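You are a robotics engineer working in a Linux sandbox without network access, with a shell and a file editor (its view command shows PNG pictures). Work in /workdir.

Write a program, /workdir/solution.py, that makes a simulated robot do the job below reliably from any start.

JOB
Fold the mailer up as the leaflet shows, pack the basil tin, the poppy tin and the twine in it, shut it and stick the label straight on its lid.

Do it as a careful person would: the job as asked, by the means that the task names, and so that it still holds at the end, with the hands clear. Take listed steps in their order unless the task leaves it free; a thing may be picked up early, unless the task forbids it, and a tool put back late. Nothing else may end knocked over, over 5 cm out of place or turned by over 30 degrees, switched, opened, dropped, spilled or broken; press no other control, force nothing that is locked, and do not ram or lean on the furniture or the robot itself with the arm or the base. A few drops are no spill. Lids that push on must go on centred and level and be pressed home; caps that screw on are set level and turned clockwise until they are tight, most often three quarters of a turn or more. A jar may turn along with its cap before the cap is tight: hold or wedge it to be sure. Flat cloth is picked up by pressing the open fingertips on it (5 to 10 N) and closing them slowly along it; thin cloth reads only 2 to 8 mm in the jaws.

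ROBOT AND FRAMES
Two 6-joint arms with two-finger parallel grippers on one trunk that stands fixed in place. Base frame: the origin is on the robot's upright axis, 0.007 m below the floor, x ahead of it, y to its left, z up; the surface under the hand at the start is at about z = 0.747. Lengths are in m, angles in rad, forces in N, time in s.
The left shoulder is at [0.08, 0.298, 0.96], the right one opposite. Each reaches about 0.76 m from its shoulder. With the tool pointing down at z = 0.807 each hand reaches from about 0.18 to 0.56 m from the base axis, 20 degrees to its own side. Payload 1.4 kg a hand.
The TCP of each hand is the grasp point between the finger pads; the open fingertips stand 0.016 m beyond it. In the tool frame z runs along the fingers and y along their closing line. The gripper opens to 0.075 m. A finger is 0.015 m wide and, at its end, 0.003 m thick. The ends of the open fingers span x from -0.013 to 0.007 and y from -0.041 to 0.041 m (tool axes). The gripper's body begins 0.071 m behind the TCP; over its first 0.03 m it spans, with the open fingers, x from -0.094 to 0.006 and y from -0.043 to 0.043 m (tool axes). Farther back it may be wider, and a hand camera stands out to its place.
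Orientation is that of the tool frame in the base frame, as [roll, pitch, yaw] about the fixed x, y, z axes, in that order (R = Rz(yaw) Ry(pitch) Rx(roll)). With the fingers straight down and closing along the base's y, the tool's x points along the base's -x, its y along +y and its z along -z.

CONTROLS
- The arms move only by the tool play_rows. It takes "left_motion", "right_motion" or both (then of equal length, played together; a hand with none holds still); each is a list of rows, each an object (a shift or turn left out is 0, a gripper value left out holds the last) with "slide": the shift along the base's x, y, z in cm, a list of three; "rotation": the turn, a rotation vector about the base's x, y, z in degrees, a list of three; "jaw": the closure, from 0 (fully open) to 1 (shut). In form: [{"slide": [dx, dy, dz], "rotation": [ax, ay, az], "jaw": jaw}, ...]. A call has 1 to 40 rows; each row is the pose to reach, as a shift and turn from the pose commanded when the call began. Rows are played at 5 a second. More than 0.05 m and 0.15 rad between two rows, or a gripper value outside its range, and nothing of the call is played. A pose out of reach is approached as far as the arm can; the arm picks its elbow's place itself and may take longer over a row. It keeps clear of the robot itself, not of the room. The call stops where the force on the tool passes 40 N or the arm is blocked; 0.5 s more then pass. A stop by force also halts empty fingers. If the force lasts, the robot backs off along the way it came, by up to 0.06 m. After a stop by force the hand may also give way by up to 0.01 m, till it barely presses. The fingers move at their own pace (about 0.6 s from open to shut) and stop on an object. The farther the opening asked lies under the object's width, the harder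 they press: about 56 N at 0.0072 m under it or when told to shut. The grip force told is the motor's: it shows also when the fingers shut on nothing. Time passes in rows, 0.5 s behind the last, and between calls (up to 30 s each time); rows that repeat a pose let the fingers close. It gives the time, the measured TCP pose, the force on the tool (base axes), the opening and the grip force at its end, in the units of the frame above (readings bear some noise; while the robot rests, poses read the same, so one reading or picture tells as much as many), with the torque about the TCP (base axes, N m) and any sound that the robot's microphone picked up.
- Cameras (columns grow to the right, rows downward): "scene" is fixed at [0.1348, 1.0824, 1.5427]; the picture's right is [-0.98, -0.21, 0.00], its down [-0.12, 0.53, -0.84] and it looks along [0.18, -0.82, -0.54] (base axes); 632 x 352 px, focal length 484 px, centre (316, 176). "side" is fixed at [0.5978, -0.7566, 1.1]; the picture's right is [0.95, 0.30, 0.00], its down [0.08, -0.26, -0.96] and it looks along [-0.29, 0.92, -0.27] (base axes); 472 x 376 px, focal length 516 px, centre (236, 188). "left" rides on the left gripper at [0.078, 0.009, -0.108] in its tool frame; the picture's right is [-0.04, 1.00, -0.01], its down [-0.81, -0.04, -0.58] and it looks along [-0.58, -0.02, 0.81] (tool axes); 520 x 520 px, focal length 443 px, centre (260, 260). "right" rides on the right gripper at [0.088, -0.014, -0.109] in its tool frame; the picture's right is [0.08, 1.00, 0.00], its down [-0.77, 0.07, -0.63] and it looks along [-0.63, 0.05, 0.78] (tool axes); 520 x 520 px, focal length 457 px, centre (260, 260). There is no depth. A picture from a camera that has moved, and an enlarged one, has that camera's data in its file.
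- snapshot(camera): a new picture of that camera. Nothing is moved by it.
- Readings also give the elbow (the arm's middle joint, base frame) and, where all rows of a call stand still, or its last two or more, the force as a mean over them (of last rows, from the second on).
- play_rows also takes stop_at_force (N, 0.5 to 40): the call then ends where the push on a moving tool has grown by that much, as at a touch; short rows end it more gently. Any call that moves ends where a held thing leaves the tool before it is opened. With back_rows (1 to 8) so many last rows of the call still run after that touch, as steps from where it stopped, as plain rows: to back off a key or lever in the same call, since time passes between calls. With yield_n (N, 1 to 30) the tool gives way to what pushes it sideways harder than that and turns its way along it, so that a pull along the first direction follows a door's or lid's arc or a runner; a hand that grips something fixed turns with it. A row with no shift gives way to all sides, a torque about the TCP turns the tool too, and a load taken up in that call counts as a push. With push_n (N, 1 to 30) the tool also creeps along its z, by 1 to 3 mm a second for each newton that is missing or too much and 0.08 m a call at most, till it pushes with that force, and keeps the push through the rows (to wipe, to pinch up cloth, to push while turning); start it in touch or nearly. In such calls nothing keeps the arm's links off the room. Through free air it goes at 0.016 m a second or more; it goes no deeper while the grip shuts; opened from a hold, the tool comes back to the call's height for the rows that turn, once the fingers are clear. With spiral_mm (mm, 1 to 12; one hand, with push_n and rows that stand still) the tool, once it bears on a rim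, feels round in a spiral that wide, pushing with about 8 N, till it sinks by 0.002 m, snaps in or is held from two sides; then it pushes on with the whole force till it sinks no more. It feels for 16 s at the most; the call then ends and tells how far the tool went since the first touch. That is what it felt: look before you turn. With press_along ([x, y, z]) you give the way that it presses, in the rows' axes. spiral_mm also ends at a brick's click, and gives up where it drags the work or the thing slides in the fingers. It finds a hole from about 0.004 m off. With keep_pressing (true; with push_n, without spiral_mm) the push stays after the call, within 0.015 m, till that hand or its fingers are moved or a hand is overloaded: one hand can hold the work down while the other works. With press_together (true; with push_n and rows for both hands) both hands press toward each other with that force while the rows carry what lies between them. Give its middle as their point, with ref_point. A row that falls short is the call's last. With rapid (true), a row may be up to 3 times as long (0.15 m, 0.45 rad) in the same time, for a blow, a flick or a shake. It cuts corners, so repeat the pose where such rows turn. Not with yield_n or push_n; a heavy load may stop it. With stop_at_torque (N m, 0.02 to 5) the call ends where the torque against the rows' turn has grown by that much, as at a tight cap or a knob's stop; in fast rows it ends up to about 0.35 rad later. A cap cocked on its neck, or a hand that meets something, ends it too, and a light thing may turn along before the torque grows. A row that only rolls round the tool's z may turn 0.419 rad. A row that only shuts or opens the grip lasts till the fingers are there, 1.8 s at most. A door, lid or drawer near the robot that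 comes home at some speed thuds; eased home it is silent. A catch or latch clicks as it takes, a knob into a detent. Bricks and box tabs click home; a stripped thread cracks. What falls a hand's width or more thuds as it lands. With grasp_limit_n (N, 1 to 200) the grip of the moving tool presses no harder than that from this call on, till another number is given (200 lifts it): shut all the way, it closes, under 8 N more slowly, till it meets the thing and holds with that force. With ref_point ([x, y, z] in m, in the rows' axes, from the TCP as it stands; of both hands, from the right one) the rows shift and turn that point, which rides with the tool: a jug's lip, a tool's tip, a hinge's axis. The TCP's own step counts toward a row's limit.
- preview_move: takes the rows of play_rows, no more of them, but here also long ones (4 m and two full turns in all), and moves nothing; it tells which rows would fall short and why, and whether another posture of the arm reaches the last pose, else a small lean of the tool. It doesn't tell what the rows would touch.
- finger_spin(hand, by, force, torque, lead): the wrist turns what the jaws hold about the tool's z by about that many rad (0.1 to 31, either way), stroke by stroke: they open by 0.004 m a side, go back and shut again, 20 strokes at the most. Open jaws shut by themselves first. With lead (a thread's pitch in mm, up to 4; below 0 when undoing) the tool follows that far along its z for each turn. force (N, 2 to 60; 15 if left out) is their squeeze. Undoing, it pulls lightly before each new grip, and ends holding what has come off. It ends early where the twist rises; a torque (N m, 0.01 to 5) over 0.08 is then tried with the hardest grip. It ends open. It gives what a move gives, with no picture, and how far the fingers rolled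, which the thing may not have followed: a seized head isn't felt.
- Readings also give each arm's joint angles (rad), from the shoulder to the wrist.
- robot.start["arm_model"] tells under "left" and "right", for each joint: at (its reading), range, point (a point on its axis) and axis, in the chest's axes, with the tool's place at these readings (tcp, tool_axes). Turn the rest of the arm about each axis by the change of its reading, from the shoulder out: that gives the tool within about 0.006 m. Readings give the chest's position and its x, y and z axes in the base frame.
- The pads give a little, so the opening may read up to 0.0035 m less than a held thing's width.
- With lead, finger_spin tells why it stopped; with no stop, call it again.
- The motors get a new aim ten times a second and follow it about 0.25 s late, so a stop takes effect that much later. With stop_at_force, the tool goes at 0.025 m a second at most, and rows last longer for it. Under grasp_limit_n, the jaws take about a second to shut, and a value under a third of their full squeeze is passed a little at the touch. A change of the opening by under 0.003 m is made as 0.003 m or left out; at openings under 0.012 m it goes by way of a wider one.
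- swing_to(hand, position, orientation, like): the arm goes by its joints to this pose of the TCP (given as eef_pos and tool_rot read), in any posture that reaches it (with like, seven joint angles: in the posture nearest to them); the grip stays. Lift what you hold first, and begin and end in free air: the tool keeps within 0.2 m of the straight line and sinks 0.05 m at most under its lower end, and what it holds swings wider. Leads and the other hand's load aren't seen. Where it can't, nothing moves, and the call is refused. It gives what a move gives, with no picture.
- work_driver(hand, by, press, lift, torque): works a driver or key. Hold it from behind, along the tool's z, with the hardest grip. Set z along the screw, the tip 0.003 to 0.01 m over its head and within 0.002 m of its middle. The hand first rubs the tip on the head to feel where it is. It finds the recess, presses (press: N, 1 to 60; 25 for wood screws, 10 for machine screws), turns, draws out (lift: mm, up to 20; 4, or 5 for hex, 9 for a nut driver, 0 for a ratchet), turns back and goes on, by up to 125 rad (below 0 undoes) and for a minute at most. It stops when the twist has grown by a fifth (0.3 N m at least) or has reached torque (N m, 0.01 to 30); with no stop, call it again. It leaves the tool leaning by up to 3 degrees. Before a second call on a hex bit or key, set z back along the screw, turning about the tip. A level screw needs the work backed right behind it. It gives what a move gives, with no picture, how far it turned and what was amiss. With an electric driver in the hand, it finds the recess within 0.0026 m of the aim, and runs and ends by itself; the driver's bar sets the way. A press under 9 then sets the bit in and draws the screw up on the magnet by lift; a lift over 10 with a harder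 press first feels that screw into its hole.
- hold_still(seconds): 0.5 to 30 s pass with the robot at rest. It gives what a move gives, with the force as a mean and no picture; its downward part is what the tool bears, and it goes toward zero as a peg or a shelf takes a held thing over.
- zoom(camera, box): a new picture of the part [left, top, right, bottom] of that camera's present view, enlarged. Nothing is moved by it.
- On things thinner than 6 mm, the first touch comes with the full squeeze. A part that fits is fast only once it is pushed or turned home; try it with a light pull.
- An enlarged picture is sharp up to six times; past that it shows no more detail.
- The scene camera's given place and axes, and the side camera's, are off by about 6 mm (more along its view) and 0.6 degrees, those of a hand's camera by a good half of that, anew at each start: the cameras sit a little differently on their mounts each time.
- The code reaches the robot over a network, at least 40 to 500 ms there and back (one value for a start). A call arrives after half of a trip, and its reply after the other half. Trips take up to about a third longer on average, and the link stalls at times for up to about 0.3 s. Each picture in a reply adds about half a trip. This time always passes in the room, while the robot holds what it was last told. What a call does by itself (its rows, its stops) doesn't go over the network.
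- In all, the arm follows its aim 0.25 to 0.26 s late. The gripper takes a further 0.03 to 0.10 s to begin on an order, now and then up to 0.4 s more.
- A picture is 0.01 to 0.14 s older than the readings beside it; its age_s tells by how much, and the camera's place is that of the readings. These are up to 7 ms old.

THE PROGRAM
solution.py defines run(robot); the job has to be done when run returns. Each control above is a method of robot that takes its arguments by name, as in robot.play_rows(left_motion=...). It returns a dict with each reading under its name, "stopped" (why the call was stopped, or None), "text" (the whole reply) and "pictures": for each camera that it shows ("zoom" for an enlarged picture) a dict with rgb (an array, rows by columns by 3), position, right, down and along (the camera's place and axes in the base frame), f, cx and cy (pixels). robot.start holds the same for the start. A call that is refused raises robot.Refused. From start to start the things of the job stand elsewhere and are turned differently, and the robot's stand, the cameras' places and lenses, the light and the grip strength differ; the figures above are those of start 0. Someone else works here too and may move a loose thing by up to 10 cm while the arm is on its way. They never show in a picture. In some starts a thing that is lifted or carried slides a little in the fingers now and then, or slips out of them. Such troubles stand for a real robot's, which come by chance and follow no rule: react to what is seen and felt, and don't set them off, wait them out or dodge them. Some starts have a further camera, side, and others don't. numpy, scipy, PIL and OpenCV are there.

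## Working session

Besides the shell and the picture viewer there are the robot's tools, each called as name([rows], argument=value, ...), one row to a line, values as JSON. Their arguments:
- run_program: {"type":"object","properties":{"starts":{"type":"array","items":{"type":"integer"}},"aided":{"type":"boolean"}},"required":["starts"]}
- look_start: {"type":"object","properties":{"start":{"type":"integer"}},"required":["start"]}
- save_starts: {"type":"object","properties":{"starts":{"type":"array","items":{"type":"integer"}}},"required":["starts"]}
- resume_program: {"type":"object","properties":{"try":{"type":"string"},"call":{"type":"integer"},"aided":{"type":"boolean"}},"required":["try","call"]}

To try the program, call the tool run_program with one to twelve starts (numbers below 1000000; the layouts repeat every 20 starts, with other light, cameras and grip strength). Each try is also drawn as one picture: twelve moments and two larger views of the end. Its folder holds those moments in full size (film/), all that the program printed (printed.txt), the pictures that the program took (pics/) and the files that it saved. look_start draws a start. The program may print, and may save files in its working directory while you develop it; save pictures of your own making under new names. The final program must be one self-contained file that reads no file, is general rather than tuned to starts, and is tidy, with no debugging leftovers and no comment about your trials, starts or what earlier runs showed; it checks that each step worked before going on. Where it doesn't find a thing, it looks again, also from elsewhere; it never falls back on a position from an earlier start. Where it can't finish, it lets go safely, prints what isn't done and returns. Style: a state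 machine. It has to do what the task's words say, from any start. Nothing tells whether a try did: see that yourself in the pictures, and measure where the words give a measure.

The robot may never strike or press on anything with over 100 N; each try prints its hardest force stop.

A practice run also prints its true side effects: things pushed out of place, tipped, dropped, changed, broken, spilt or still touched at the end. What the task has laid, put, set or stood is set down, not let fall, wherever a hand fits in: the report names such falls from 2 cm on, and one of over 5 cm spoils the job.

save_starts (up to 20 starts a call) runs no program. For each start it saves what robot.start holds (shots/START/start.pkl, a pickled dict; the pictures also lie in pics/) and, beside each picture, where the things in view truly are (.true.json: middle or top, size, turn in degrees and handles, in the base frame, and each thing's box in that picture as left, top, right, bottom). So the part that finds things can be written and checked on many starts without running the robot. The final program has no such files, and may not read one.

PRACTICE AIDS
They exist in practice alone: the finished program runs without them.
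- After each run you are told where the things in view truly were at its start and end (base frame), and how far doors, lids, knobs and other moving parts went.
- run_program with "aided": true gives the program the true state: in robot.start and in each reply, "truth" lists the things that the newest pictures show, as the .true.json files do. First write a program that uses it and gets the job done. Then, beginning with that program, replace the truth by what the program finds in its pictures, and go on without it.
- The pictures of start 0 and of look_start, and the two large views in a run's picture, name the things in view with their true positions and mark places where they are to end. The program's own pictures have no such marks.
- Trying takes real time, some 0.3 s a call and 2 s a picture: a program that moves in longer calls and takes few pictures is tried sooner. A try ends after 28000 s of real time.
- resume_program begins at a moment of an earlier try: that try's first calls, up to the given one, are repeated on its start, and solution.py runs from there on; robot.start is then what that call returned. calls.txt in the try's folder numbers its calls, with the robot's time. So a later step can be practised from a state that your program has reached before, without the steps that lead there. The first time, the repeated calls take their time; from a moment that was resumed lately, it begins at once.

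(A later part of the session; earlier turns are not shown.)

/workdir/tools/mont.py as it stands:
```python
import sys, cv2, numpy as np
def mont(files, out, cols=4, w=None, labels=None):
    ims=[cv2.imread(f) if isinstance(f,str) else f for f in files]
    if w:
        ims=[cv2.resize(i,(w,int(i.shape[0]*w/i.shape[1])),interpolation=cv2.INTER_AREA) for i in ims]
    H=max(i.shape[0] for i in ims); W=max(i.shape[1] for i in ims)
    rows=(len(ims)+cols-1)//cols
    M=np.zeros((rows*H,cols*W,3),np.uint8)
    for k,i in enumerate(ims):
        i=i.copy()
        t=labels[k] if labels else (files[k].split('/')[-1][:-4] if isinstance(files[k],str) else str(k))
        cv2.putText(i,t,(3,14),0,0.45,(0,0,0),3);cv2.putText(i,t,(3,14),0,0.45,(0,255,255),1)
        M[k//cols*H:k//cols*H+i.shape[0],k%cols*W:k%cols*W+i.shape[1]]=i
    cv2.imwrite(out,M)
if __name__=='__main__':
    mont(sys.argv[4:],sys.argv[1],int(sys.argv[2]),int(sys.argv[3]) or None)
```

```bash
cd /workdir; python3 tools/mont.py v/a.png 4 400 $(for s in 352 353 354 355 356 357 358 359 340 341 342 343; do ls runs/118_start$s/pics/*_left.png | sort -V | tail -1; done); for s in 352 353 354 355 356 357 358 359 340 341 342 343; do echo $s $(grep -o click runs/118_start$s/calls.txt | wc -l); done; ls runs/118_start353; head -3 runs/118_start353/calls.txt; grep -n "LABEL_AT\|LABEL_PLACE\|from its place" -B1 -A3 solution.py | head -70
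```

```text
352 0
353 0
354 0
355 0
356 0
357 0
358 0
359 0
340 0
341 0
342 0
343 0
calls.txt
film
film.png
pics
printed.txt
solution.py
1 0.1 s snapshot
2 3.6 s play_rows
3 3.7 s snapshot
1926-BERTHS = {"basil tin": (vec(11, -46, 0), 43, 0), "poppy tin": (vec(11, 46, 0), 43, 0), "twine": (vec(-11, 0, 0), 31, 7)}
1927:LABEL_PLACE = pose((0, -17, 54.8))
1928-
1929-
1930-class Packing(Folding):
--
2095-        """Peels the label off the feeder by its near end. Gives the fingertips' pose in the label's frame."""
2096:        arm, target = self.right, self.mailer @ LABEL_PLACE
2097-        self.travel(self.left, self.site(self.left)((10, 190, 150), lean(0, 30, Y), OPEN))
2098-        self.find_feeder()
2099-        room, label, options = self.gauge(arm, "feeder", "arm"), self.feeder, []
--
2145-        arm, helper = self.right, self.left
2146:        (grip, hanging), aim = self.take_label(), self.mailer @ LABEL_PLACE
2147-
2148-        def at(x, z):
2149-            return aim @ pose((x, 0, z)) @ grip
--
2157-            edge = pose(apply(label, 42.5 * X), rot(Z, np.degrees(np.arctan2(-label[0, 1], label[1, 1]))))
2158:            wanted = self.mailer @ LABEL_PLACE @ pose(42.5 * X)
2159-            edge[2, 3] = wanted[2, 3]
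2160-            aim = wanted @ inv(edge) @ pose(-arm.short() * (1, 1, 0)) @ aim
2161-            self.move({arm: [at(-15, 72)]})
--
2163-                break
2164:        site = Site(self.mailer @ LABEL_PLACE, helper)
2165-        self.travel(helper, site((15, 110, 90), SIDEWAYS, 30))
2166-        for x, z in (-18, 55), (-19, 41), (-26, 26), (-31, 10):
2167-            self.move({arm: [at(x, z)]}, 25)
--
2178-        """Presses the label down all over, where it is seen to lie."""
2179:        arm, upright, wanted = self.left, lean(0, 12, Y), self.mailer @ LABEL_PLACE
2180-        self.travel(self.right, self.rest(self.right))
2181-        label = self.label_near(self.view(arm, wanted[:3, 3], 240, 45 * attempt), wanted)
2182-        if label is None:
--
2190-        distance, angle = apart(site.frame, wanted)
2191:        print(f"The label lies {distance:.0f} mm and {np.degrees(angle):.0f} degrees from its place.")
2192-
2193-
2194-# ------------------------------------------------------- the state machine
```

View /workdir/v/a.png

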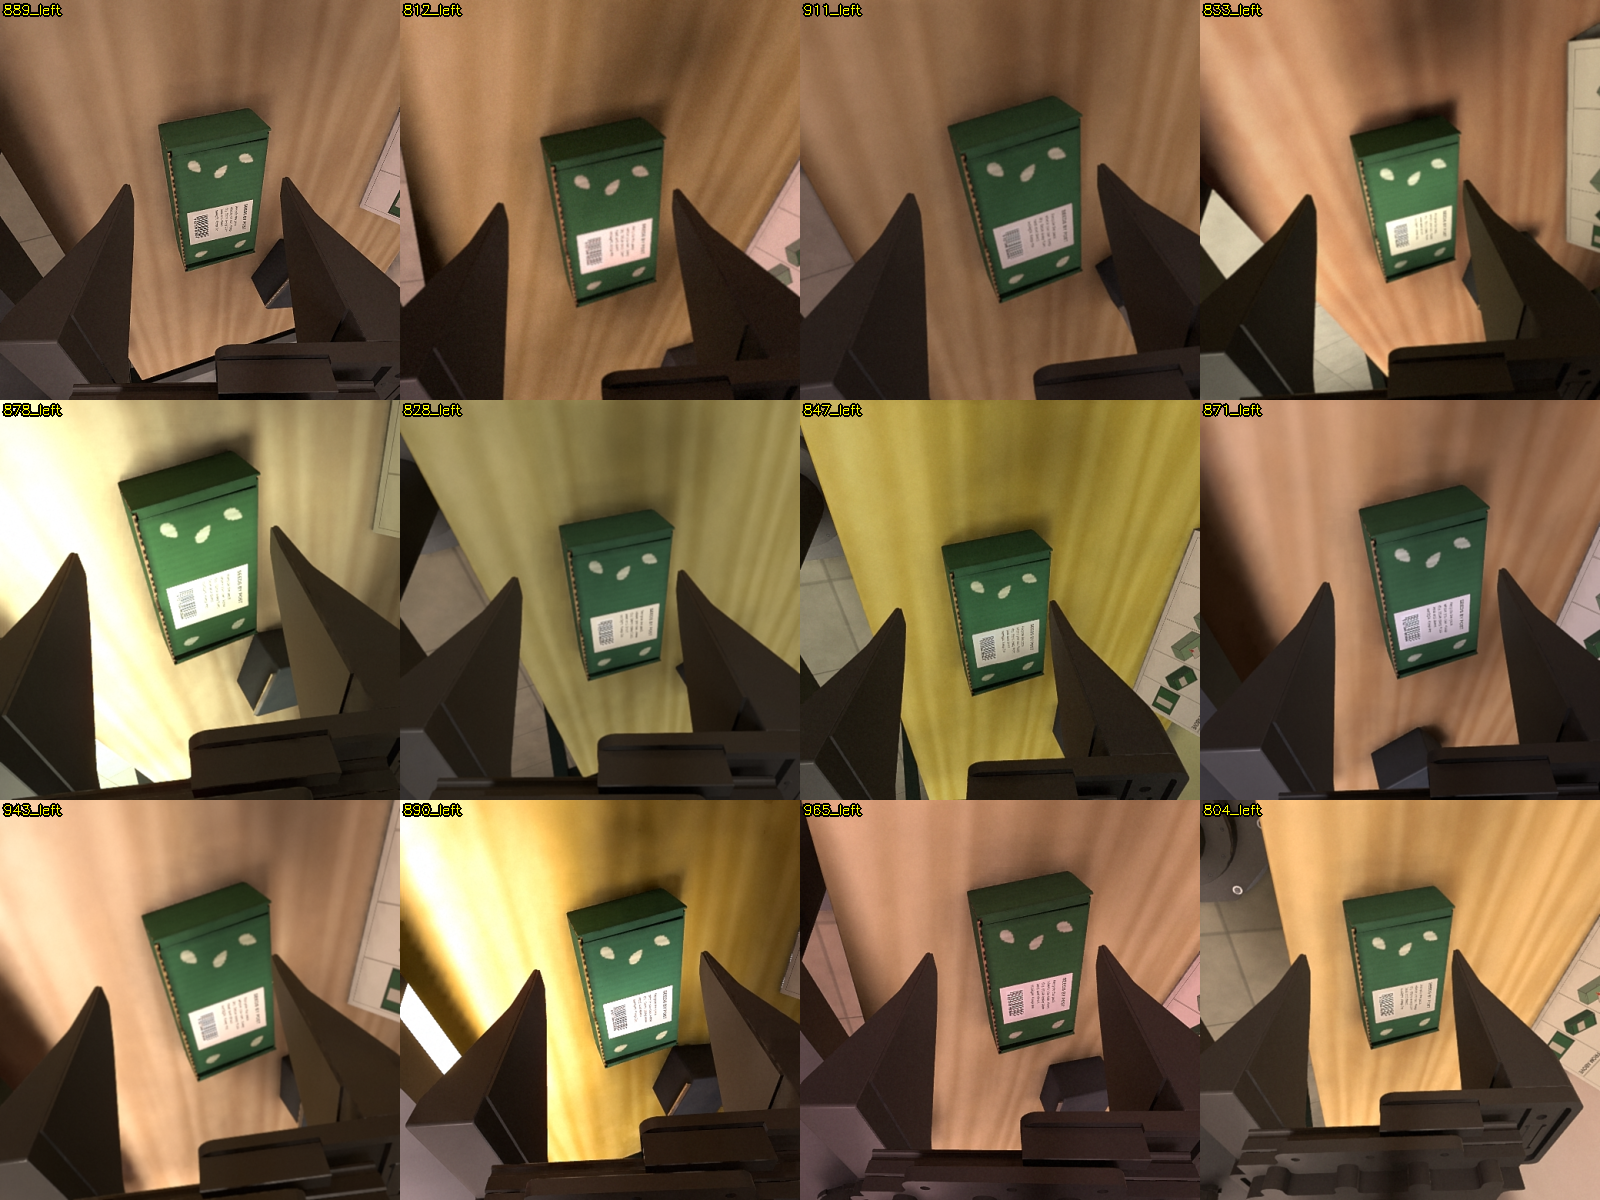

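run_program(starts=[344,345,346,347,348,349,350,351])

```text
start 344: the program ran to its end; ended at 1472 s after 752 calls; force stops 0; side effects: none; picture: runs/119_start344/film.png
truly, at the start (base frame, m): mailer middle [0.316, 0.078, 0.742], turned -110.0 degrees; basil tin middle [0.489, 0.293, 0.75], turned -170.0 degrees; mailer inside top [0.32, 0.076, 0.743], turned -110.0 degrees; poppy tin middle [0.461, 0.413, 0.75], turned -127.0 degrees; twine middle [0.321, 0.371, 0.75], turned -172.0 degrees; label middle [0.594, -0.246, 0.815], turned -115.0 degrees; mailer right outer wall middle [0.271, -0.045, 0.742], turned to -0.0 degrees (shut 90.0, open 0.0); mailer right wall top middle [0.26, -0.074, 0.742], turned to 0.0 degrees (shut 90.0, open 0.0); mailer left front ear middle [0.283, 0.221, 0.742], turned to -0.0 degrees (shut 90.0, open 0.0); mailer right inner wall middle [0.25, -0.103, 0.742], turned to 0.0 degrees (shut 90.0, open 0.0); mailer right front ear middle [0.198, -0.011, 0.742], turned to -0.0 degrees (shut 90.0, open 0.0); mailer right back ear middle [0.349, -0.066, 0.742], turned to 0.0 degrees (shut 90.0, open 0.0); mailer left wall top middle [0.372, 0.23, 0.742], turned to 0.0 degrees (shut 90.0, open 0.0); mailer left inner wall middle [0.382, 0.258, 0.742], turned to 0.0 degrees (shut 90.0, open 0.0); mailer left outer wall middle [0.361, 0.201, 0.742], turned to -0.0 degrees (shut 90.0, open 0.0); mailer front wall middle [0.24, 0.106, 0.742], turned to -0.0 degrees (shut 90.0, open 0.0)
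truly, at the end (base frame, m): mailer middle [0.39, -0.002, 0.742], turned -86.0 degrees; basil tin middle [0.406, -0.049, 0.753], turned -167.0 degrees; mailer inside top [0.394, -0.001, 0.743], turned -86.0 degrees; poppy tin middle [0.4, 0.045, 0.753], turned -108.0 degrees; twine middle [0.376, -0.005, 0.753], turned -130.0 degrees; label middle [0.39, -0.022, 0.796], turned -86.0 degrees; mailer left wall top middle [0.382, 0.098, 0.797], turned to 79.6 degrees (shut 90.0, open 0.0); mailer right wall top middle [0.398, -0.101, 0.797], turned to 80.5 degrees (shut 90.0, open 0.0); mailer right front ear middle [0.367, -0.104, 0.768], turned to 89.5 degrees (shut 90.0, open 0.0); mailer left front ear middle [0.352, 0.096, 0.768], turned to 89.5 degrees (shut 90.0, open 0.0); mailer left outer wall middle [0.382, 0.102, 0.769], turned to 89.6 degrees (shut 90.0, open 0.0); mailer right outer wall middle [0.398, -0.105, 0.769], turned to 89.6 degrees (shut 90.0, open 0.0); mailer left inner wall middle [0.383, 0.095, 0.771], turned to 99.5 degrees (shut 90.0, open 0.0); mailer right inner wall middle [0.397, -0.098, 0.771], turned to 98.6 degrees (shut 90.0, open 0.0); mailer right lid wing middle [0.397, -0.093, 0.774], turned to 92.0 degrees (shut 90.0, open 0.0); mailer left lid wing middle [0.384, 0.086, 0.775], turned to 103.3 degrees (shut 90.0, open 0.0)
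truly, parts that move: mailer right outer wall turns from 90 (shut) to 0 (open) degrees: -0 at the start, -0.1 to 90.5 on the way, 89.6 at the end; mailer right wall top turns from 90 (shut) to 0 (open) degrees: 0 at the start, -0.3 to 99.5 on the way, 80.5 at the end; mailer left front ear turns from 90 (shut) to 0 (open) degrees: -0 at the start, -74.7 to 149.4 on the way, 89.5 at the end; mailer right inner wall turns from 90 (shut) to 0 (open) degrees: 0 at the start, 0 to 106.7 on the way, 98.6 at the end; mailer right front ear turns from 90 (shut) to 0 (open) degrees: -0 at the start, -74.7 to 143.3 on the way, 89.5 at the end; mailer right back ear turns from 90 (shut) to 0 (open) degrees: 0 at the start, -3.3 to 151 on the way, 89.5 at the end; mailer left wall top turns from 90 (shut) to 0 (open) degrees: 0 at the start, 0 to 93 on the way, 79.6 at the end; mailer left inner wall turns from 90 (shut) to 0 (open) degrees: 0 at the start, 0 to 108.9 on the way, 99.5 at the end
The label lies 2 mm and 1 degrees from its place.

start 345: the program ran to its end; ended at 1797 s after 845 calls; force stops 0; side effects: none; picture: runs/119_start345/film.png
truly, at the start (base frame, m): mailer middle [0.347, -0.016, 0.74], turned -98.0 degrees; basil tin middle [0.513, 0.257, 0.747], turned -92.0 degrees; mailer inside top [0.351, -0.017, 0.741], turned -98.0 degrees; poppy tin middle [0.556, 0.124, 0.747], turned -176.0 degrees; twine middle [0.555, 0.344, 0.748], turned -14.0 degrees; label middle [0.518, -0.299, 0.813], turned -118.0 degrees; mailer right outer wall middle [0.329, -0.146, 0.74], turned to -0.0 degrees (shut 90.0, open 0.0); mailer right front ear middle [0.251, -0.128, 0.74], turned to -0.0 degrees (shut 90.0, open 0.0); mailer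 right wall top middle [0.325, -0.177, 0.74], turned to 0.0 degrees (shut 90.0, open 0.0); mailer left front ear middle [0.285, 0.117, 0.74], turned to -0.0 degrees (shut 90.0, open 0.0); mailer front wall middle [0.267, -0.005, 0.74], turned to -0.0 degrees (shut 90.0, open 0.0); mailer right back ear middle [0.409, -0.15, 0.74], turned to 0.0 degrees (shut 90.0, open 0.0); mailer right inner wall middle [0.32, -0.207, 0.74], turned to 0.0 degrees (shut 90.0, open 0.0); mailer left wall top middle [0.369, 0.144, 0.74], turned to 0.0 degrees (shut 90.0, open 0.0); mailer left inner wall middle [0.374, 0.174, 0.74], turned to 0.0 degrees (shut 90.0, open 0.0); mailer left outer wall middle [0.365, 0.113, 0.74], turned to -0.0 degrees (shut 90.0, open 0.0)
truly, at the end (base frame, m): mailer middle [0.391, -0.024, 0.74], turned -89.0 degrees; basil tin middle [0.405, -0.07, 0.75], turned -64.0 degrees; mailer inside top [0.395, -0.024, 0.741], turned -89.0 degrees; poppy tin middle [0.405, 0.024, 0.75], turned -176.0 degrees; twine middle [0.378, -0.024, 0.751], turned -14.0 degrees; label middle [0.39, -0.043, 0.794], turned -90.0 degrees; mailer right wall top middle [0.392, -0.125, 0.795], turned to 83.2 degrees (shut 90.0, open 0.0); mailer right front ear middle [0.361, -0.125, 0.766], turned to 89.5 degrees (shut 90.0, open 0.0); label feeder middle [0.554, -0.318, 0.776], turned -118.0 degrees; mailer right outer wall middle [0.392, -0.128, 0.767], turned to 89.5 degrees (shut 90.0, open 0.0); mailer right inner wall middle [0.392, -0.121, 0.769], turned to 96.0 degrees (shut 90.0, open 0.0); mailer right lid wing middle [0.392, -0.115, 0.772], turned to 94.3 degrees (shut 90.0, open 0.0); mailer right back ear middle [0.422, -0.124, 0.765], turned to 89.5 degrees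 (shut 90.0, open 0.0); mailer left wall top middle [0.39, 0.076, 0.795], turned to 80.3 degrees (shut 90.0, open 0.0); mailer left front ear middle [0.359, 0.075, 0.766], turned to 89.5 degrees (shut 90.0, open 0.0); mailer left outer wall middle [0.39, 0.079, 0.767], turned to 89.6 degrees (shut 90.0, open 0.0)
truly, parts that move: mailer right outer wall turns from 90 (shut) to 0 (open) degrees: -0 at the start, -0.1 to 90.5 on the way, 89.5 at the end; mailer right front ear turns from 90 (shut) to 0 (open) degrees: -0 at the start, -75.4 to 146.1 on the way, 89.5 at the end; mailer right wall top turns from 90 (shut) to 0 (open) degrees: 0 at the start, -0.4 to 99.5 on the way, 83.2 at the end; mailer left front ear turns from 90 (shut) to 0 (open) degrees: -0 at the start, -75.4 to 152.2 on the way, 89.5 at the end; mailer front wall turns from 90 (shut) to 0 (open) degrees: -0 at the start, -0 to 160.2 on the way, 89.2 at the end; mailer right back ear turns from 90 (shut) to 0 (open) degrees: 0 at the start, -2.7 to 153 on the way, 89.5 at the end; mailer right inner wall turns from 90 (shut) to 0 (open) degrees: 0 at the start, 0 to 110.1 on the way, 96 at the end; mailer left wall top turns from 90 (shut) to 0 (open) degrees: 0 at the start, 0 to 98.3 on the way, 80.3 at the end
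The label lies 4 mm and 1 degrees from its place.

start 346: the program ran to its end; ended at 1507 s after 756 calls; force stops 0; side effects: none; picture: runs/119_start346/film.png
truly, at the start (base frame, m): mailer middle [0.388, 0.162, 0.747], turned -86.0 degrees; basil tin middle [0.44, 0.577, 0.754], turned -178.0 degrees; mailer inside top [0.392, 0.162, 0.748], turned -86.0 degrees; poppy tin middle [0.52, 0.435, 0.754], turned 171.0 degrees; twine middle [0.451, 0.35, 0.755], turned -159.0 degrees; label middle [0.636, -0.093, 0.82], turned -84.0 degrees; mailer right front ear middle [0.316, 0.033, 0.747], turned to -0.0 degrees (shut 90.0, open 0.0); mailer left inner wall middle [0.376, 0.354, 0.747], turned to 0.0 degrees (shut 90.0, open 0.0); mailer left wall top middle [0.378, 0.323, 0.747], turned to 0.0 degrees (shut 90.0, open 0.0); mailer front wall middle [0.307, 0.157, 0.747], turned to -0.0 degrees (shut 90.0, open 0.0); mailer left front ear middle [0.3, 0.28, 0.747], turned to -0.0 degrees (shut 90.0, open 0.0); mailer left outer wall middle [0.38, 0.293, 0.747], turned to -0.0 degrees (shut 90.0, open 0.0); mailer right outer wall middle [0.397, 0.031, 0.747], turned to -0.0 degrees (shut 90.0, open 0.0); mailer right wall top middle [0.399, 0.0, 0.747], turned to 0.0 degrees (shut 90.0, open 0.0); mailer right inner wall middle [0.401, -0.03, 0.747], turned to 0.0 degrees (shut 90.0, open 0.0); mailer left back ear middle [0.46, 0.29, 0.747], turned to 0.0 degrees (shut 90.0, open 0.0)
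truly, at the end (base frame, m): mailer middle [0.381, -0.016, 0.747], turned -87.0 degrees; basil tin middle [0.4, -0.066, 0.757], turned -151.0 degrees; mailer inside top [0.385, -0.016, 0.748], turned -87.0 degrees; poppy tin middle [0.392, 0.032, 0.757], turned -156.0 degrees; twine middle [0.37, -0.018, 0.758], turned 124.0 degrees; label middle [0.382, -0.035, 0.801], turned -87.0 degrees; mailer right wall top middle [0.386, -0.116, 0.802], turned to 82.2 degrees (shut 90.0, open 0.0); mailer left wall top middle [0.376, 0.084, 0.802], turned to 80.4 degrees (shut 90.0, open 0.0); mailer right front ear middle [0.355, -0.117, 0.773], turned to 89.5 degrees (shut 90.0, open 0.0); mailer left front ear middle [0.345, 0.083, 0.773], turned to 89.5 degrees (shut 90.0, open 0.0); mailer right outer wall middle [0.386, -0.119, 0.774], turned to 89.5 degrees (shut 90.0, open 0.0); mailer left outer wall middle [0.376, 0.088, 0.774], turned to 89.6 degrees (shut 90.0, open 0.0); mailer right inner wall middle [0.386, -0.112, 0.776], turned to 97.0 degrees (shut 90.0, open 0.0); mailer left inner wall middle [0.376, 0.081, 0.776], turned to 98.7 degrees (shut 90.0, open 0.0); mailer right lid wing middle [0.386, -0.107, 0.779], turned to 92.8 degrees (shut 90.0, open 0.0); mailer left lid wing middle [0.377, 0.072, 0.78], turned to 103.3 degrees (shut 90.0, open 0.0)
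truly, parts that move: mailer right front ear turns from 90 (shut) to 0 (open) degrees: -0 at the start, -74.1 to 142.1 on the way, 89.5 at the end; mailer left inner wall turns from 90 (shut) to 0 (open) degrees: 0 at the start, 0 to 100.8 on the way, 98.7 at the end; mailer left wall top turns from 90 (shut) to 0 (open) degrees: 0 at the start, -0.1 to 94.4 on the way, 80.4 at the end; mailer front wall turns from 90 (shut) to 0 (open) degrees: -0 at the start, -0 to 159.9 on the way, 89.3 at the end; mailer left front ear turns from 90 (shut) to 0 (open) degrees: -0 at the start, -74.1 to 149.5 on the way, 89.5 at the end; mailer left outer wall turns from 90 (shut) to 0 (open) degrees: -0 at the start, -0.1 to 92.1 on the way, 89.6 at the end; mailer right outer wall turns from 90 (shut) to 0 (open) degrees: -0 at the start, -0 to 90.5 on the way, 89.5 at the end; mailer right wall top turns from 90 (shut) to 0 (open) degrees: 0 at the start, -0.3 to 98.6 on the way, 82.2 at the end
Trouble in packing the basil tin: a move was stopped: stopped in row 28 (left hand): the held thing left the tool; the commanded pose is now the measured one
The label lies 2 mm and 0 degrees from its place.

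start 347: the program ran to its end; ended at 1594 s after 747 calls; force stops 0; side effects: none; picture: runs/119_start347/film.png
truly, at the start (base frame, m): mailer middle [0.33, -0.185, 0.741], turned -111.0 degrees; basil tin middle [0.343, 0.053, 0.749], turned 91.0 degrees; mailer inside top [0.334, -0.186, 0.743], turned -111.0 degrees; poppy tin middle [0.516, 0.036, 0.749], turned 156.0 degrees; twine middle [0.598, 0.068, 0.75], turned -89.0 degrees; label middle [0.463, -0.467, 0.815], turned -70.0 degrees; mailer right outer wall middle [0.284, -0.307, 0.741], turned to -0.0 degrees (shut 90.0, open 0.0); mailer right wall top middle [0.274, -0.336, 0.741], turned to 0.0 degrees (shut 90.0, open 0.0); mailer right front ear middle [0.212, -0.272, 0.741], turned to -0.0 degrees (shut 90.0, open 0.0); mailer right back ear middle [0.362, -0.329, 0.741], turned to 0.0 degrees (shut 90.0, open 0.0); mailer right inner wall middle [0.263, -0.365, 0.741], turned to 0.0 degrees (shut 90.0, open 0.0); mailer front wall middle [0.254, -0.156, 0.741], turned to -0.0 degrees (shut 90.0, open 0.0); mailer back wall middle [0.407, -0.213, 0.741], turned to -0.0 degrees (shut 90.0, open 0.0); mailer right lid wing middle [0.443, -0.347, 0.741], turned to 0.0 degrees (shut 90.0, open 0.0); mailer lid middle [0.482, -0.241, 0.741], turned to -0.0 degrees (shut 90.0, open 0.0); mailer left outer wall middle [0.376, -0.062, 0.741], turned to -0.0 degrees (shut 90.0, open 0.0)
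truly, at the end (base frame, m): mailer middle [0.399, -0.012, 0.741], turned -88.0 degrees; basil tin middle [0.413, -0.057, 0.752], turned 102.0 degrees; mailer inside top [0.403, -0.012, 0.743], turned -88.0 degrees; poppy tin middle [0.412, 0.036, 0.752], turned 159.0 degrees; twine middle [0.386, -0.011, 0.753], turned -81.0 degrees; label middle [0.399, -0.031, 0.796], turned -89.0 degrees; label feeder middle [0.501, -0.453, 0.777], turned -70.0 degrees; mailer right wall top middle [0.402, -0.112, 0.797], turned to 81.0 degrees (shut 90.0, open 0.0); mailer right front ear middle [0.371, -0.113, 0.768], turned to 89.5 degrees (shut 90.0, open 0.0); mailer right outer wall middle [0.402, -0.115, 0.769], turned to 89.6 degrees (shut 90.0, open 0.0); mailer left wall top middle [0.397, 0.088, 0.797], turned to 81.4 degrees (shut 90.0, open 0.0); mailer right inner wall middle [0.402, -0.108, 0.77], turned to 98.1 degrees (shut 90.0, open 0.0); mailer left front ear middle [0.366, 0.087, 0.768], turned to 89.5 degrees (shut 90.0, open 0.0); mailer right lid wing middle [0.402, -0.102, 0.774], turned to 94.9 degrees (shut 90.0, open 0.0); mailer left outer wall middle [0.397, 0.092, 0.769], turned to 89.6 degrees (shut 90.0, open 0.0); mailer right back ear middle [0.432, -0.111, 0.767], turned to 89.5 degrees (shut 90.0, open 0.0)
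truly, parts that move: mailer right outer wall turns from 90 (shut) to 0 (open) degrees: -0 at the start, -0 to 90.5 on the way, 89.6 at the end; mailer right wall top turns from 90 (shut) to 0 (open) degrees: 0 at the start, -0.3 to 99.5 on the way, 81 at the end; mailer right front ear turns from 90 (shut) to 0 (open) degrees: -0 at the start, -78.5 to 141.9 on the way, 89.5 at the end; mailer right back ear turns from 90 (shut) to 0 (open) degrees: 0 at the start, -3 to 156 on the way, 89.5 at the end; mailer right inner wall turns from 90 (shut) to 0 (open) degrees: 0 at the start, 0 to 109.9 on the way, 98.1 at the end; mailer front wall turns from 90 (shut) to 0 (open) degrees: -0 at the start, -0 to 161.1 on the way, 89.3 at the end; mailer back wall turns from 90 (shut) to 0 (open) degrees: -0 at the start, -0 to 91.4 on the way, 91.2 at the end; mailer right lid wing turns from 90 (shut) to 0 (open) degrees: 0 at the start, 0 to 172 on the way, 94.9 at the end
The label lies 3 mm and 1 degrees from its place.

start 348: the program ran to its end; ended at 1621 s after 811 calls; force stops 0; side effects: none; picture: runs/119_start348/film.png
truly, at the start (base frame, m): mailer middle [0.33, 0.018, 0.738], turned -101.0 degrees; basil tin middle [0.263, 0.258, 0.745], turned 45.0 degrees; mailer inside top [0.334, 0.017, 0.74], turned -101.0 degrees; poppy tin middle [0.381, 0.295, 0.745], turned -13.0 degrees; twine middle [0.615, 0.238, 0.747], turned 51.0 degrees; label middle [0.423, -0.281, 0.812], turned -112.0 degrees; mailer right front ear middle [0.227, -0.088, 0.738], turned to -0.0 degrees (shut 90.0, open 0.0); mailer left inner wall middle [0.366, 0.206, 0.738], turned to 0.0 degrees (shut 90.0, open 0.0); mailer right outer wall middle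 [0.305, -0.111, 0.738], turned to -0.0 degrees (shut 90.0, open 0.0); mailer left wall top middle [0.36, 0.177, 0.738], turned to 0.0 degrees (shut 90.0, open 0.0); mailer front wall middle [0.25, 0.033, 0.738], turned to -0.0 degrees (shut 90.0, open 0.0); mailer right wall top middle [0.299, -0.141, 0.738], turned to 0.0 degrees (shut 90.0, open 0.0); mailer left outer wall middle [0.355, 0.146, 0.738], turned to -0.0 degrees (shut 90.0, open 0.0); mailer left front ear middle [0.274, 0.154, 0.738], turned to -0.0 degrees (shut 90.0, open 0.0); mailer right inner wall middle [0.293, -0.171, 0.738], turned to 0.0 degrees (shut 90.0, open 0.0); mailer right back ear middle [0.385, -0.119, 0.738], turned to 0.0 degrees (shut 90.0, open 0.0)
truly, at the end (base frame, m): mailer middle [0.398, 0.01, 0.738], turned -89.0 degrees; basil tin middle [0.412, -0.036, 0.748], turned -2.0 degrees; mailer inside top [0.402, 0.011, 0.74], turned -89.0 degrees; poppy tin middle [0.409, 0.063, 0.748], turned -13.0 degrees; twine middle [0.387, 0.011, 0.75], turned 46.0 degrees; label middle [0.399, -0.009, 0.793], turned -89.0 degrees; label feeder middle [0.461, -0.296, 0.774], turned -112.0 degrees; mailer left wall top middle [0.396, 0.111, 0.794], turned to 84.0 degrees (shut 90.0, open 0.0); mailer left front ear middle [0.366, 0.11, 0.765], turned to 89.5 degrees (shut 90.0, open 0.0); mailer right wall top middle [0.4, -0.09, 0.793], turned to 93.5 degrees (shut 90.0, open 0.0); mailer left outer wall middle [0.396, 0.114, 0.766], turned to 89.5 degrees (shut 90.0, open 0.0); mailer right front ear middle [0.369, -0.09, 0.765], turned to 89.5 degrees (shut 90.0, open 0.0); mailer left inner wall middle [0.397, 0.107, 0.767], turned to 95.2 degrees (shut 90.0, open 0.0); mailer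 left lid wing middle [0.397, 0.098, 0.772], turned to 103.3 degrees (shut 90.0, open 0.0); mailer right outer wall middle [0.4, -0.093, 0.766], turned to 89.5 degrees (shut 90.0, open 0.0); mailer left back ear middle [0.426, 0.111, 0.764], turned to 89.5 degrees (shut 90.0, open 0.0)
truly, parts that move: mailer right front ear turns from 90 (shut) to 0 (open) degrees: -0 at the start, -75.2 to 144.6 on the way, 89.5 at the end; mailer left inner wall turns from 90 (shut) to 0 (open) degrees: 0 at the start, 0 to 105.3 on the way, 95.2 at the end; mailer right outer wall turns from 90 (shut) to 0 (open) degrees: -0 at the start, -0 to 90.5 on the way, 89.5 at the end; mailer left wall top turns from 90 (shut) to 0 (open) degrees: 0 at the start, -0.1 to 90.2 on the way, 84 at the end; mailer front wall turns from 90 (shut) to 0 (open) degrees: -0 at the start, -0 to 160.2 on the way, 89.2 at the end; mailer right wall top turns from 90 (shut) to 0 (open) degrees: 0 at the start, -0.3 to 99.2 on the way, 93.5 at the end; mailer left outer wall turns from 90 (shut) to 0 (open) degrees: -0 at the start, -0.1 to 92.6 on the way, 89.5 at the end; mailer left front ear turns from 90 (shut) to 0 (open) degrees: -0 at the start, -75.2 to 148.5 on the way, 89.5 at the end
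The label lies 1 mm and 0 degrees from its place.

start 349: the program ran to its end; ended at 1564 s after 792 calls; force stops 1, the hardest at 40 N; side effects: none; picture: runs/119_start349/film.png
truly, at the start (base frame, m): mailer middle [0.257, 0.149, 0.744], turned -94.0 degrees; basil tin middle [0.422, 0.43, 0.751], turned -14.0 degrees; mailer inside top [0.261, 0.149, 0.745], turned -94.0 degrees; poppy tin middle [0.454, 0.338, 0.751], turned 88.0 degrees; twine middle [0.303, 0.492, 0.752], turned -102.0 degrees; label middle [0.492, -0.186, 0.817], turned -101.0 degrees; mailer right outer wall middle [0.247, 0.018, 0.744], turned to -0.0 degrees (shut 90.0, open 0.0); mailer right wall top middle [0.245, -0.013, 0.744], turned to 0.0 degrees (shut 90.0, open 0.0); mailer right back ear middle [0.328, 0.02, 0.744], turned to 0.0 degrees (shut 90.0, open 0.0); mailer right front ear middle [0.168, 0.031, 0.744], turned to -0.0 degrees (shut 90.0, open 0.0); mailer right inner wall middle [0.243, -0.043, 0.744], turned to 0.0 degrees (shut 90.0, open 0.0); mailer back wall middle [0.338, 0.143, 0.744], turned to -0.0 degrees (shut 90.0, open 0.0); mailer front wall middle [0.175, 0.154, 0.744], turned to -0.0 degrees (shut 90.0, open 0.0); mailer left inner wall middle [0.27, 0.34, 0.744], turned to 0.0 degrees (shut 90.0, open 0.0); mailer left wall top middle [0.268, 0.31, 0.744], turned to 0.0 degrees (shut 90.0, open 0.0); mailer right lid wing middle [0.411, 0.026, 0.744], turned to 0.0 degrees (shut 90.0, open 0.0)
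truly, at the end (base frame, m): mailer middle [0.384, 0.041, 0.744], turned -88.0 degrees; basil tin middle [0.398, -0.011, 0.754], turned -29.0 degrees; mailer inside top [0.388, 0.041, 0.745], turned -88.0 degrees; poppy tin middle [0.395, 0.088, 0.754], turned 76.0 degrees; twine middle [0.372, 0.042, 0.755], turned -101.0 degrees; label middle [0.385, 0.019, 0.799], turned -89.0 degrees; mailer left wall top middle [0.381, 0.141, 0.799], turned to 79.4 degrees (shut 90.0, open 0.0); mailer left front ear middle [0.351, 0.14, 0.77], turned to 89.5 degrees (shut 90.0, open 0.0); mailer left outer wall middle [0.381, 0.145, 0.771], turned to 89.6 degrees (shut 90.0, open 0.0); mailer left inner wall middle [0.381, 0.137, 0.773], turned to 99.7 degrees (shut 90.0, open 0.0); mailer left lid wing middle [0.382, 0.128, 0.777], turned to 103.3 degrees (shut 90.0, open 0.0); mailer left back ear middle [0.411, 0.142, 0.769], turned to 89.5 degrees (shut 90.0, open 0.0); label feeder middle [0.532, -0.194, 0.78], turned -101.0 degrees; mailer right wall top middle [0.387, -0.059, 0.799], turned to 80.1 degrees (shut 90.0, open 0.0); mailer right front ear middle [0.356, -0.06, 0.77], turned to 89.5 degrees (shut 90.0, open 0.0); mailer right outer wall middle [0.387, -0.062, 0.771], turned to 89.6 degrees (shut 90.0, open 0.0)
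truly, parts that move: mailer right outer wall turns from 90 (shut) to 0 (open) degrees: -0 at the start, -0.1 to 90.5 on the way, 89.6 at the end; mailer right wall top turns from 90 (shut) to 0 (open) degrees: 0 at the start, -0.3 to 98.7 on the way, 80.1 at the end; mailer right back ear turns from 90 (shut) to 0 (open) degrees: 0 at the start, -3.2 to 155.1 on the way, 89.5 at the end; mailer right front ear turns from 90 (shut) to 0 (open) degrees: -0 at the start, -73.6 to 143.1 on the way, 89.5 at the end; mailer right inner wall turns from 90 (shut) to 0 (open) degrees: 0 at the start, 0 to 110.2 on the way, 99 at the end; mailer back wall turns from 90 (shut) to 0 (open) degrees: -0 at the start, -0 to 91.4 on the way, 91.1 at the end; mailer front wall turns from 90 (shut) to 0 (open) degrees: -0 at the start, -0 to 159.8 on the way, 89.3 at the end; mailer left inner wall turns from 90 (shut) to 0 (open) degrees: 0 at the start, 0 to 109.5 on the way, 99.7 at the end
Trouble in raising the front wall: a move was stopped: stopped in row 1 (left hand): the force on the tool passed its limit at 40 N (the readings are from after the stop); the commanded pose is now the measured one
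Trouble in raising the back wall: a move was stopped: stopped in row 30 (left hand): the arm was blocked; the commanded pose is now the measured one
The label lies 3 mm and 0 degrees from its place.

start 350: the program ran to its end; ended at 1685 s after 777 calls; force stops 0; side effects: none; picture: runs/119_start350/film.png
truly, at the start (base frame, m): mailer middle [0.388, 0.016, 0.733], turned -75.0 degrees; basil tin middle [0.21, 0.276, 0.741], turned -141.0 degrees; mailer inside top [0.392, 0.017, 0.735], turned -75.0 degrees; poppy tin middle [0.58, 0.314, 0.741], turned -111.0 degrees; twine middle [0.401, 0.288, 0.742], turned 75.0 degrees; label middle [0.481, -0.292, 0.807], turned -66.0 degrees; mailer left inner wall middle [0.337, 0.201, 0.733], turned to 0.0 degrees (shut 90.0, open 0.0); mailer front wall middle [0.31, -0.006, 0.733], turned to -0.0 degrees (shut 90.0, open 0.0); mailer left wall top middle [0.345, 0.172, 0.733], turned to 0.0 degrees (shut 90.0, open 0.0); mailer right front ear middle [0.343, -0.125, 0.733], turned to -0.0 degrees (shut 90.0, open 0.0); mailer left outer wall middle [0.353, 0.142, 0.733], turned to -0.0 degrees (shut 90.0, open 0.0); mailer left front ear middle [0.278, 0.113, 0.733], turned to -0.0 degrees (shut 90.0, open 0.0); mailer left back ear middle [0.433, 0.156, 0.733], turned to 0.0 degrees (shut 90.0, open 0.0); mailer right outer wall middle [0.423, -0.111, 0.733], turned to -0.0 degrees (shut 90.0, open 0.0); mailer right wall top middle [0.431, -0.141, 0.733], turned to 0.0 degrees (shut 90.0, open 0.0); mailer right inner wall middle [0.439, -0.17, 0.733], turned to 0.0 degrees (shut 90.0, open 0.0)
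truly, at the end (base frame, m): mailer middle [0.393, -0.004, 0.733], turned -89.0 degrees; basil tin middle [0.404, -0.049, 0.744], turned 172.0 degrees; mailer inside top [0.397, -0.004, 0.735], turned -89.0 degrees; poppy tin middle [0.404, 0.046, 0.744], turned -126.0 degrees; twine middle [0.377, -0.004, 0.745], turned 75.0 degrees; label middle [0.391, -0.021, 0.788], turned -88.0 degrees; label feeder middle [0.518, -0.276, 0.769], turned -66.0 degrees; mailer right wall top middle [0.395, -0.104, 0.789], turned to 80.7 degrees (shut 90.0, open 0.0); mailer right front ear middle [0.365, -0.104, 0.76], turned to 89.5 degrees (shut 90.0, open 0.0); mailer left wall top middle [0.391, 0.097, 0.789], turned to 84.0 degrees (shut 90.0, open 0.0); mailer right outer wall middle [0.395, -0.107, 0.761], turned to 89.6 degrees (shut 90.0, open 0.0); mailer left front ear middle [0.361, 0.096, 0.76], turned to 89.5 degrees (shut 90.0, open 0.0); mailer right inner wall middle [0.395, -0.1, 0.762], turned to 98.4 degrees (shut 90.0, open 0.0); mailer right lid wing middle [0.396, -0.094, 0.766], turned to 93.3 degrees (shut 90.0, open 0.0); mailer left outer wall middle [0.391, 0.1, 0.761], turned to 89.5 degrees (shut 90.0, open 0.0); mailer left inner wall middle [0.391, 0.093, 0.762], turned to 95.2 degrees (shut 90.0, open 0.0)
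truly, parts that move: mailer left inner wall turns from 90 (shut) to 0 (open) degrees: 0 at the start, 0 to 108.8 on the way, 95.2 at the end; mailer front wall turns from 90 (shut) to 0 (open) degrees: -0 at the start, -0 to 160.8 on the way, 89.3 at the end; mailer left wall top turns from 90 (shut) to 0 (open) degrees: 0 at the start, -0.1 to 97.3 on the way, 84 at the end; mailer right front ear turns from 90 (shut) to 0 (open) degrees: -0 at the start, -77.2 to 141.1 on the way, 89.5 at the end; mailer left outer wall turns from 90 (shut) to 0 (open) degrees: -0 at the start, -0.1 to 92 on the way, 89.5 at the end; mailer left front ear turns from 90 (shut) to 0 (open) degrees: -0 at the start, -77.2 to 145.3 on the way, 89.5 at the end; mailer left back ear turns from 90 (shut) to 0 (open) degrees: 0 at the start, -3.2 to 157.2 on the way, 89.5 at the end; mailer right outer wall turns from 90 (shut) to 0 (open) degrees: -0 at the start, -0 to 90.5 on the way, 89.6 at the end
Trouble in making room beside the blank: the twine has moved
The label lies 5 mm and 0 degrees from its place.

start 351: the program ran to its end; ended at 1494 s after 750 calls; force stops 0; side effects: none; picture: runs/119_start351/film.png
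truly, at the start (base frame, m): mailer middle [0.361, -0.058, 0.743], turned -74.0 degrees; basil tin middle [0.692, 0.145, 0.751], turned -6.0 degrees; mailer inside top [0.365, -0.057, 0.744], turned -74.0 degrees; poppy tin middle [0.63, 0.215, 0.751], turned 133.0 degrees; twine middle [0.678, 0.316, 0.751], turned 63.0 degrees; label middle [0.569, -0.436, 0.816], turned -69.0 degrees; mailer front wall middle [0.283, -0.081, 0.743], turned to -0.0 degrees (shut 90.0, open 0.0); mailer right front ear middle [0.319, -0.199, 0.743], turned to -0.0 degrees (shut 90.0, open 0.0); mailer right outer wall middle [0.398, -0.184, 0.743], turned to -0.0 degrees (shut 90.0, open 0.0); mailer right wall top middle [0.406, -0.214, 0.743], turned to 0.0 degrees (shut 90.0, open 0.0); mailer back wall middle [0.439, -0.035, 0.743], turned to -0.0 degrees (shut 90.0, open 0.0); mailer left front ear middle [0.249, 0.038, 0.743], turned to -0.0 degrees (shut 90.0, open 0.0); mailer right back ear middle [0.473, -0.154, 0.743], turned to 0.0 degrees (shut 90.0, open 0.0); mailer right inner wall middle [0.415, -0.243, 0.743], turned to 0.0 degrees (shut 90.0, open 0.0); mailer left outer wall middle [0.324, 0.067, 0.743], turned to -0.0 degrees (shut 90.0, open 0.0); mailer left wall top middle [0.315, 0.097, 0.743], turned to 0.0 degrees (shut 90.0, open 0.0)
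truly, at the end (base frame, m): mailer middle [0.385, -0.021, 0.743], turned -86.0 degrees; basil tin middle [0.4, -0.069, 0.754], turned -7.0 degrees; mailer inside top [0.389, -0.02, 0.744], turned -86.0 degrees; poppy tin middle [0.392, 0.032, 0.754], turned 138.0 degrees; twine middle [0.371, -0.02, 0.754], turned 67.0 degrees; label middle [0.386, -0.041, 0.797], turned -85.0 degrees; mailer right wall top middle [0.392, -0.12, 0.798], turned to 84.8 degrees (shut 90.0, open 0.0); mailer right front ear middle [0.362, -0.123, 0.769], turned to 89.5 degrees (shut 90.0, open 0.0); mailer right outer wall middle [0.393, -0.124, 0.771], turned to 89.5 degrees (shut 90.0, open 0.0); mailer right inner wall middle [0.392, -0.117, 0.772], turned to 94.5 degrees (shut 90.0, open 0.0); mailer right lid wing middle [0.392, -0.111, 0.776], turned to 92.5 degrees (shut 90.0, open 0.0); mailer right back ear middle [0.422, -0.118, 0.769], turned to 89.5 degrees (shut 90.0, open 0.0); mailer left wall top middle [0.377, 0.079, 0.798], turned to 81.8 degrees (shut 90.0, open 0.0); label feeder middle [0.607, -0.422, 0.779], turned -69.0 degrees; mailer left front ear middle [0.346, 0.077, 0.769], turned to 89.5 degrees (shut 90.0, open 0.0); mailer left outer wall middle [0.376, 0.083, 0.771], turned to 89.5 degrees (shut 90.0, open 0.0)
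truly, parts that move: mailer front wall turns from 90 (shut) to 0 (open) degrees: -0 at the start, -0 to 160.8 on the way, 89.3 at the end; mailer right front ear turns from 90 (shut) to 0 (open) degrees: -0 at the start, -77.5 to 142.8 on the way, 89.5 at the end; mailer right outer wall turns from 90 (shut) to 0 (open) degrees: -0 at the start, -0 to 90.5 on the way, 89.5 at the end; mailer right wall top turns from 90 (shut) to 0 (open) degrees: 0 at the start, -0.3 to 99.3 on the way, 84.8 at the end; mailer back wall turns from 90 (shut) to 0 (open) degrees: -0 at the start, -0 to 91.4 on the way, 91.2 at the end; mailer left front ear turns from 90 (shut) to 0 (open) degrees: -0 at the start, -77.5 to 148.8 on the way, 89.5 at the end; mailer right back ear turns from 90 (shut) to 0 (open) degrees: 0 at the start, -3 to 152.5 on the way, 89.5 at the end; mailer right inner wall turns from 90 (shut) to 0 (open) degrees: 0 at the start, 0 to 105.6 on the way, 94.5 at the end
Trouble in making room beside the blank: the poppy tin has moved
Trouble in packing the basil tin: the fingers missed the basil tin
The label lies 3 mm and 0 degrees from its place.
```

```bash
cd /workdir; python3 tools/mont.py v/a.png 4 400 $(for s in 344 345 346 347 348 349 350 351; do ls runs/119_start$s/pics/*_left.png | sort -V | tail -1; done); cmp solution.py runs/119_start349/solution.py && cmp solution.py runs/118_start352/solution.py && echo "same file as tested"; grep -n -i "start [0-9]\|trial\|debug\|TODO\|pickle\|truth\|open(" solution.py; grep -n "^import\|^from\|print(" solution.py; head -30 solution.py; ls runs/119_start349/pics/*.png | sort -V | head -70 | xargs -n1 basename | tr '\n' ' '
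```

```text
same file as tested
11:import re
12:from collections import Counter
13:from contextlib import suppress
14:from enum import Enum
15:from functools import lru_cache, partial
16:from itertools import product
18:import cv2
19:import numpy as np
20:from scipy.optimize import least_squares
21:from scipy.spatial import cKDTree
22:from scipy.spatial.distance import cdist
23:from scipy.spatial.transform import Rotation
2191:        print(f"The label lies {distance:.0f} mm and {np.degrees(angle):.0f} degrees from its place.")
2344:                print("Not done:", "; ".join(later.value for later in steps[steps.index(step):-1]))
2352:                    print(f"Trouble in {step.value}: {trouble}")
"""Folds a flat mailer into a box, packs two tins and the twine, shuts the lid and sticks the label on.

The job is a state machine (Step, Job.plan, Job.run). Each state has an action, a check that tells from pictures,
touch or sound whether it is done, and a number of attempts. After each action the mailer's place and folds are
measured anew by fitting a hinged model of its panels to the hand cameras' pictures. The flat blank also serves as
the target on which the errors of the arms' readings are learned.

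Lengths are in mm, forces in N, fold and hand angles in degrees, joint angles in rad.
"""

import re
from collections import Counter
from contextlib import suppress
from enum import Enum
from functools import lru_cache, partial
from itertools import product

import cv2
import numpy as np
from scipy.optimize import least_squares
from scipy.spatial import cKDTree
from scipy.spatial.distance import cdist
from scipy.spatial.transform import Rotation

X, Y, Z = np.eye(3)


# ---------------------------------------------------------------- geometry

def vec(*values):
000_left.png 000_right.png 000_scene.png 000_side.png 001_scene.png 003_scene.png 004_zoom.png 008_right.png 011_right.png 015_right.png 019_right.png 023_right.png 027_right.png 033_left.png 036_left.png 040_left.png 044_left.png 047_left.png 051_left.png 055_left.png 059_left.png 062_left.png 066_left.png 070_left.png 092_left.png 096_left.png 123_left.png 124_right.png 125_left.png 126_right.png 137_left.png 138_right.png 143_left.png 146_left.png 150_left.png 153_left.png 156_left.png 160_left.png 163_left.png 166_left.png 171_right.png 174_right.png 178_right.png 181_right.png 184_right.png 188_right.png 191_right.png 194_right.png 199_left.png 200_right.png 220_left.png 221_right.png 242_left.png 243_right.png 253_left.png 254_right.png 281_left.png 282_right.png 292_left.png 293_right.png 302_left.png 303_right.png 332_left.png 333_right.png 343_left.png 344_right.png 363_left.png 364_right.png 374_left.png 375_right.png 
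```

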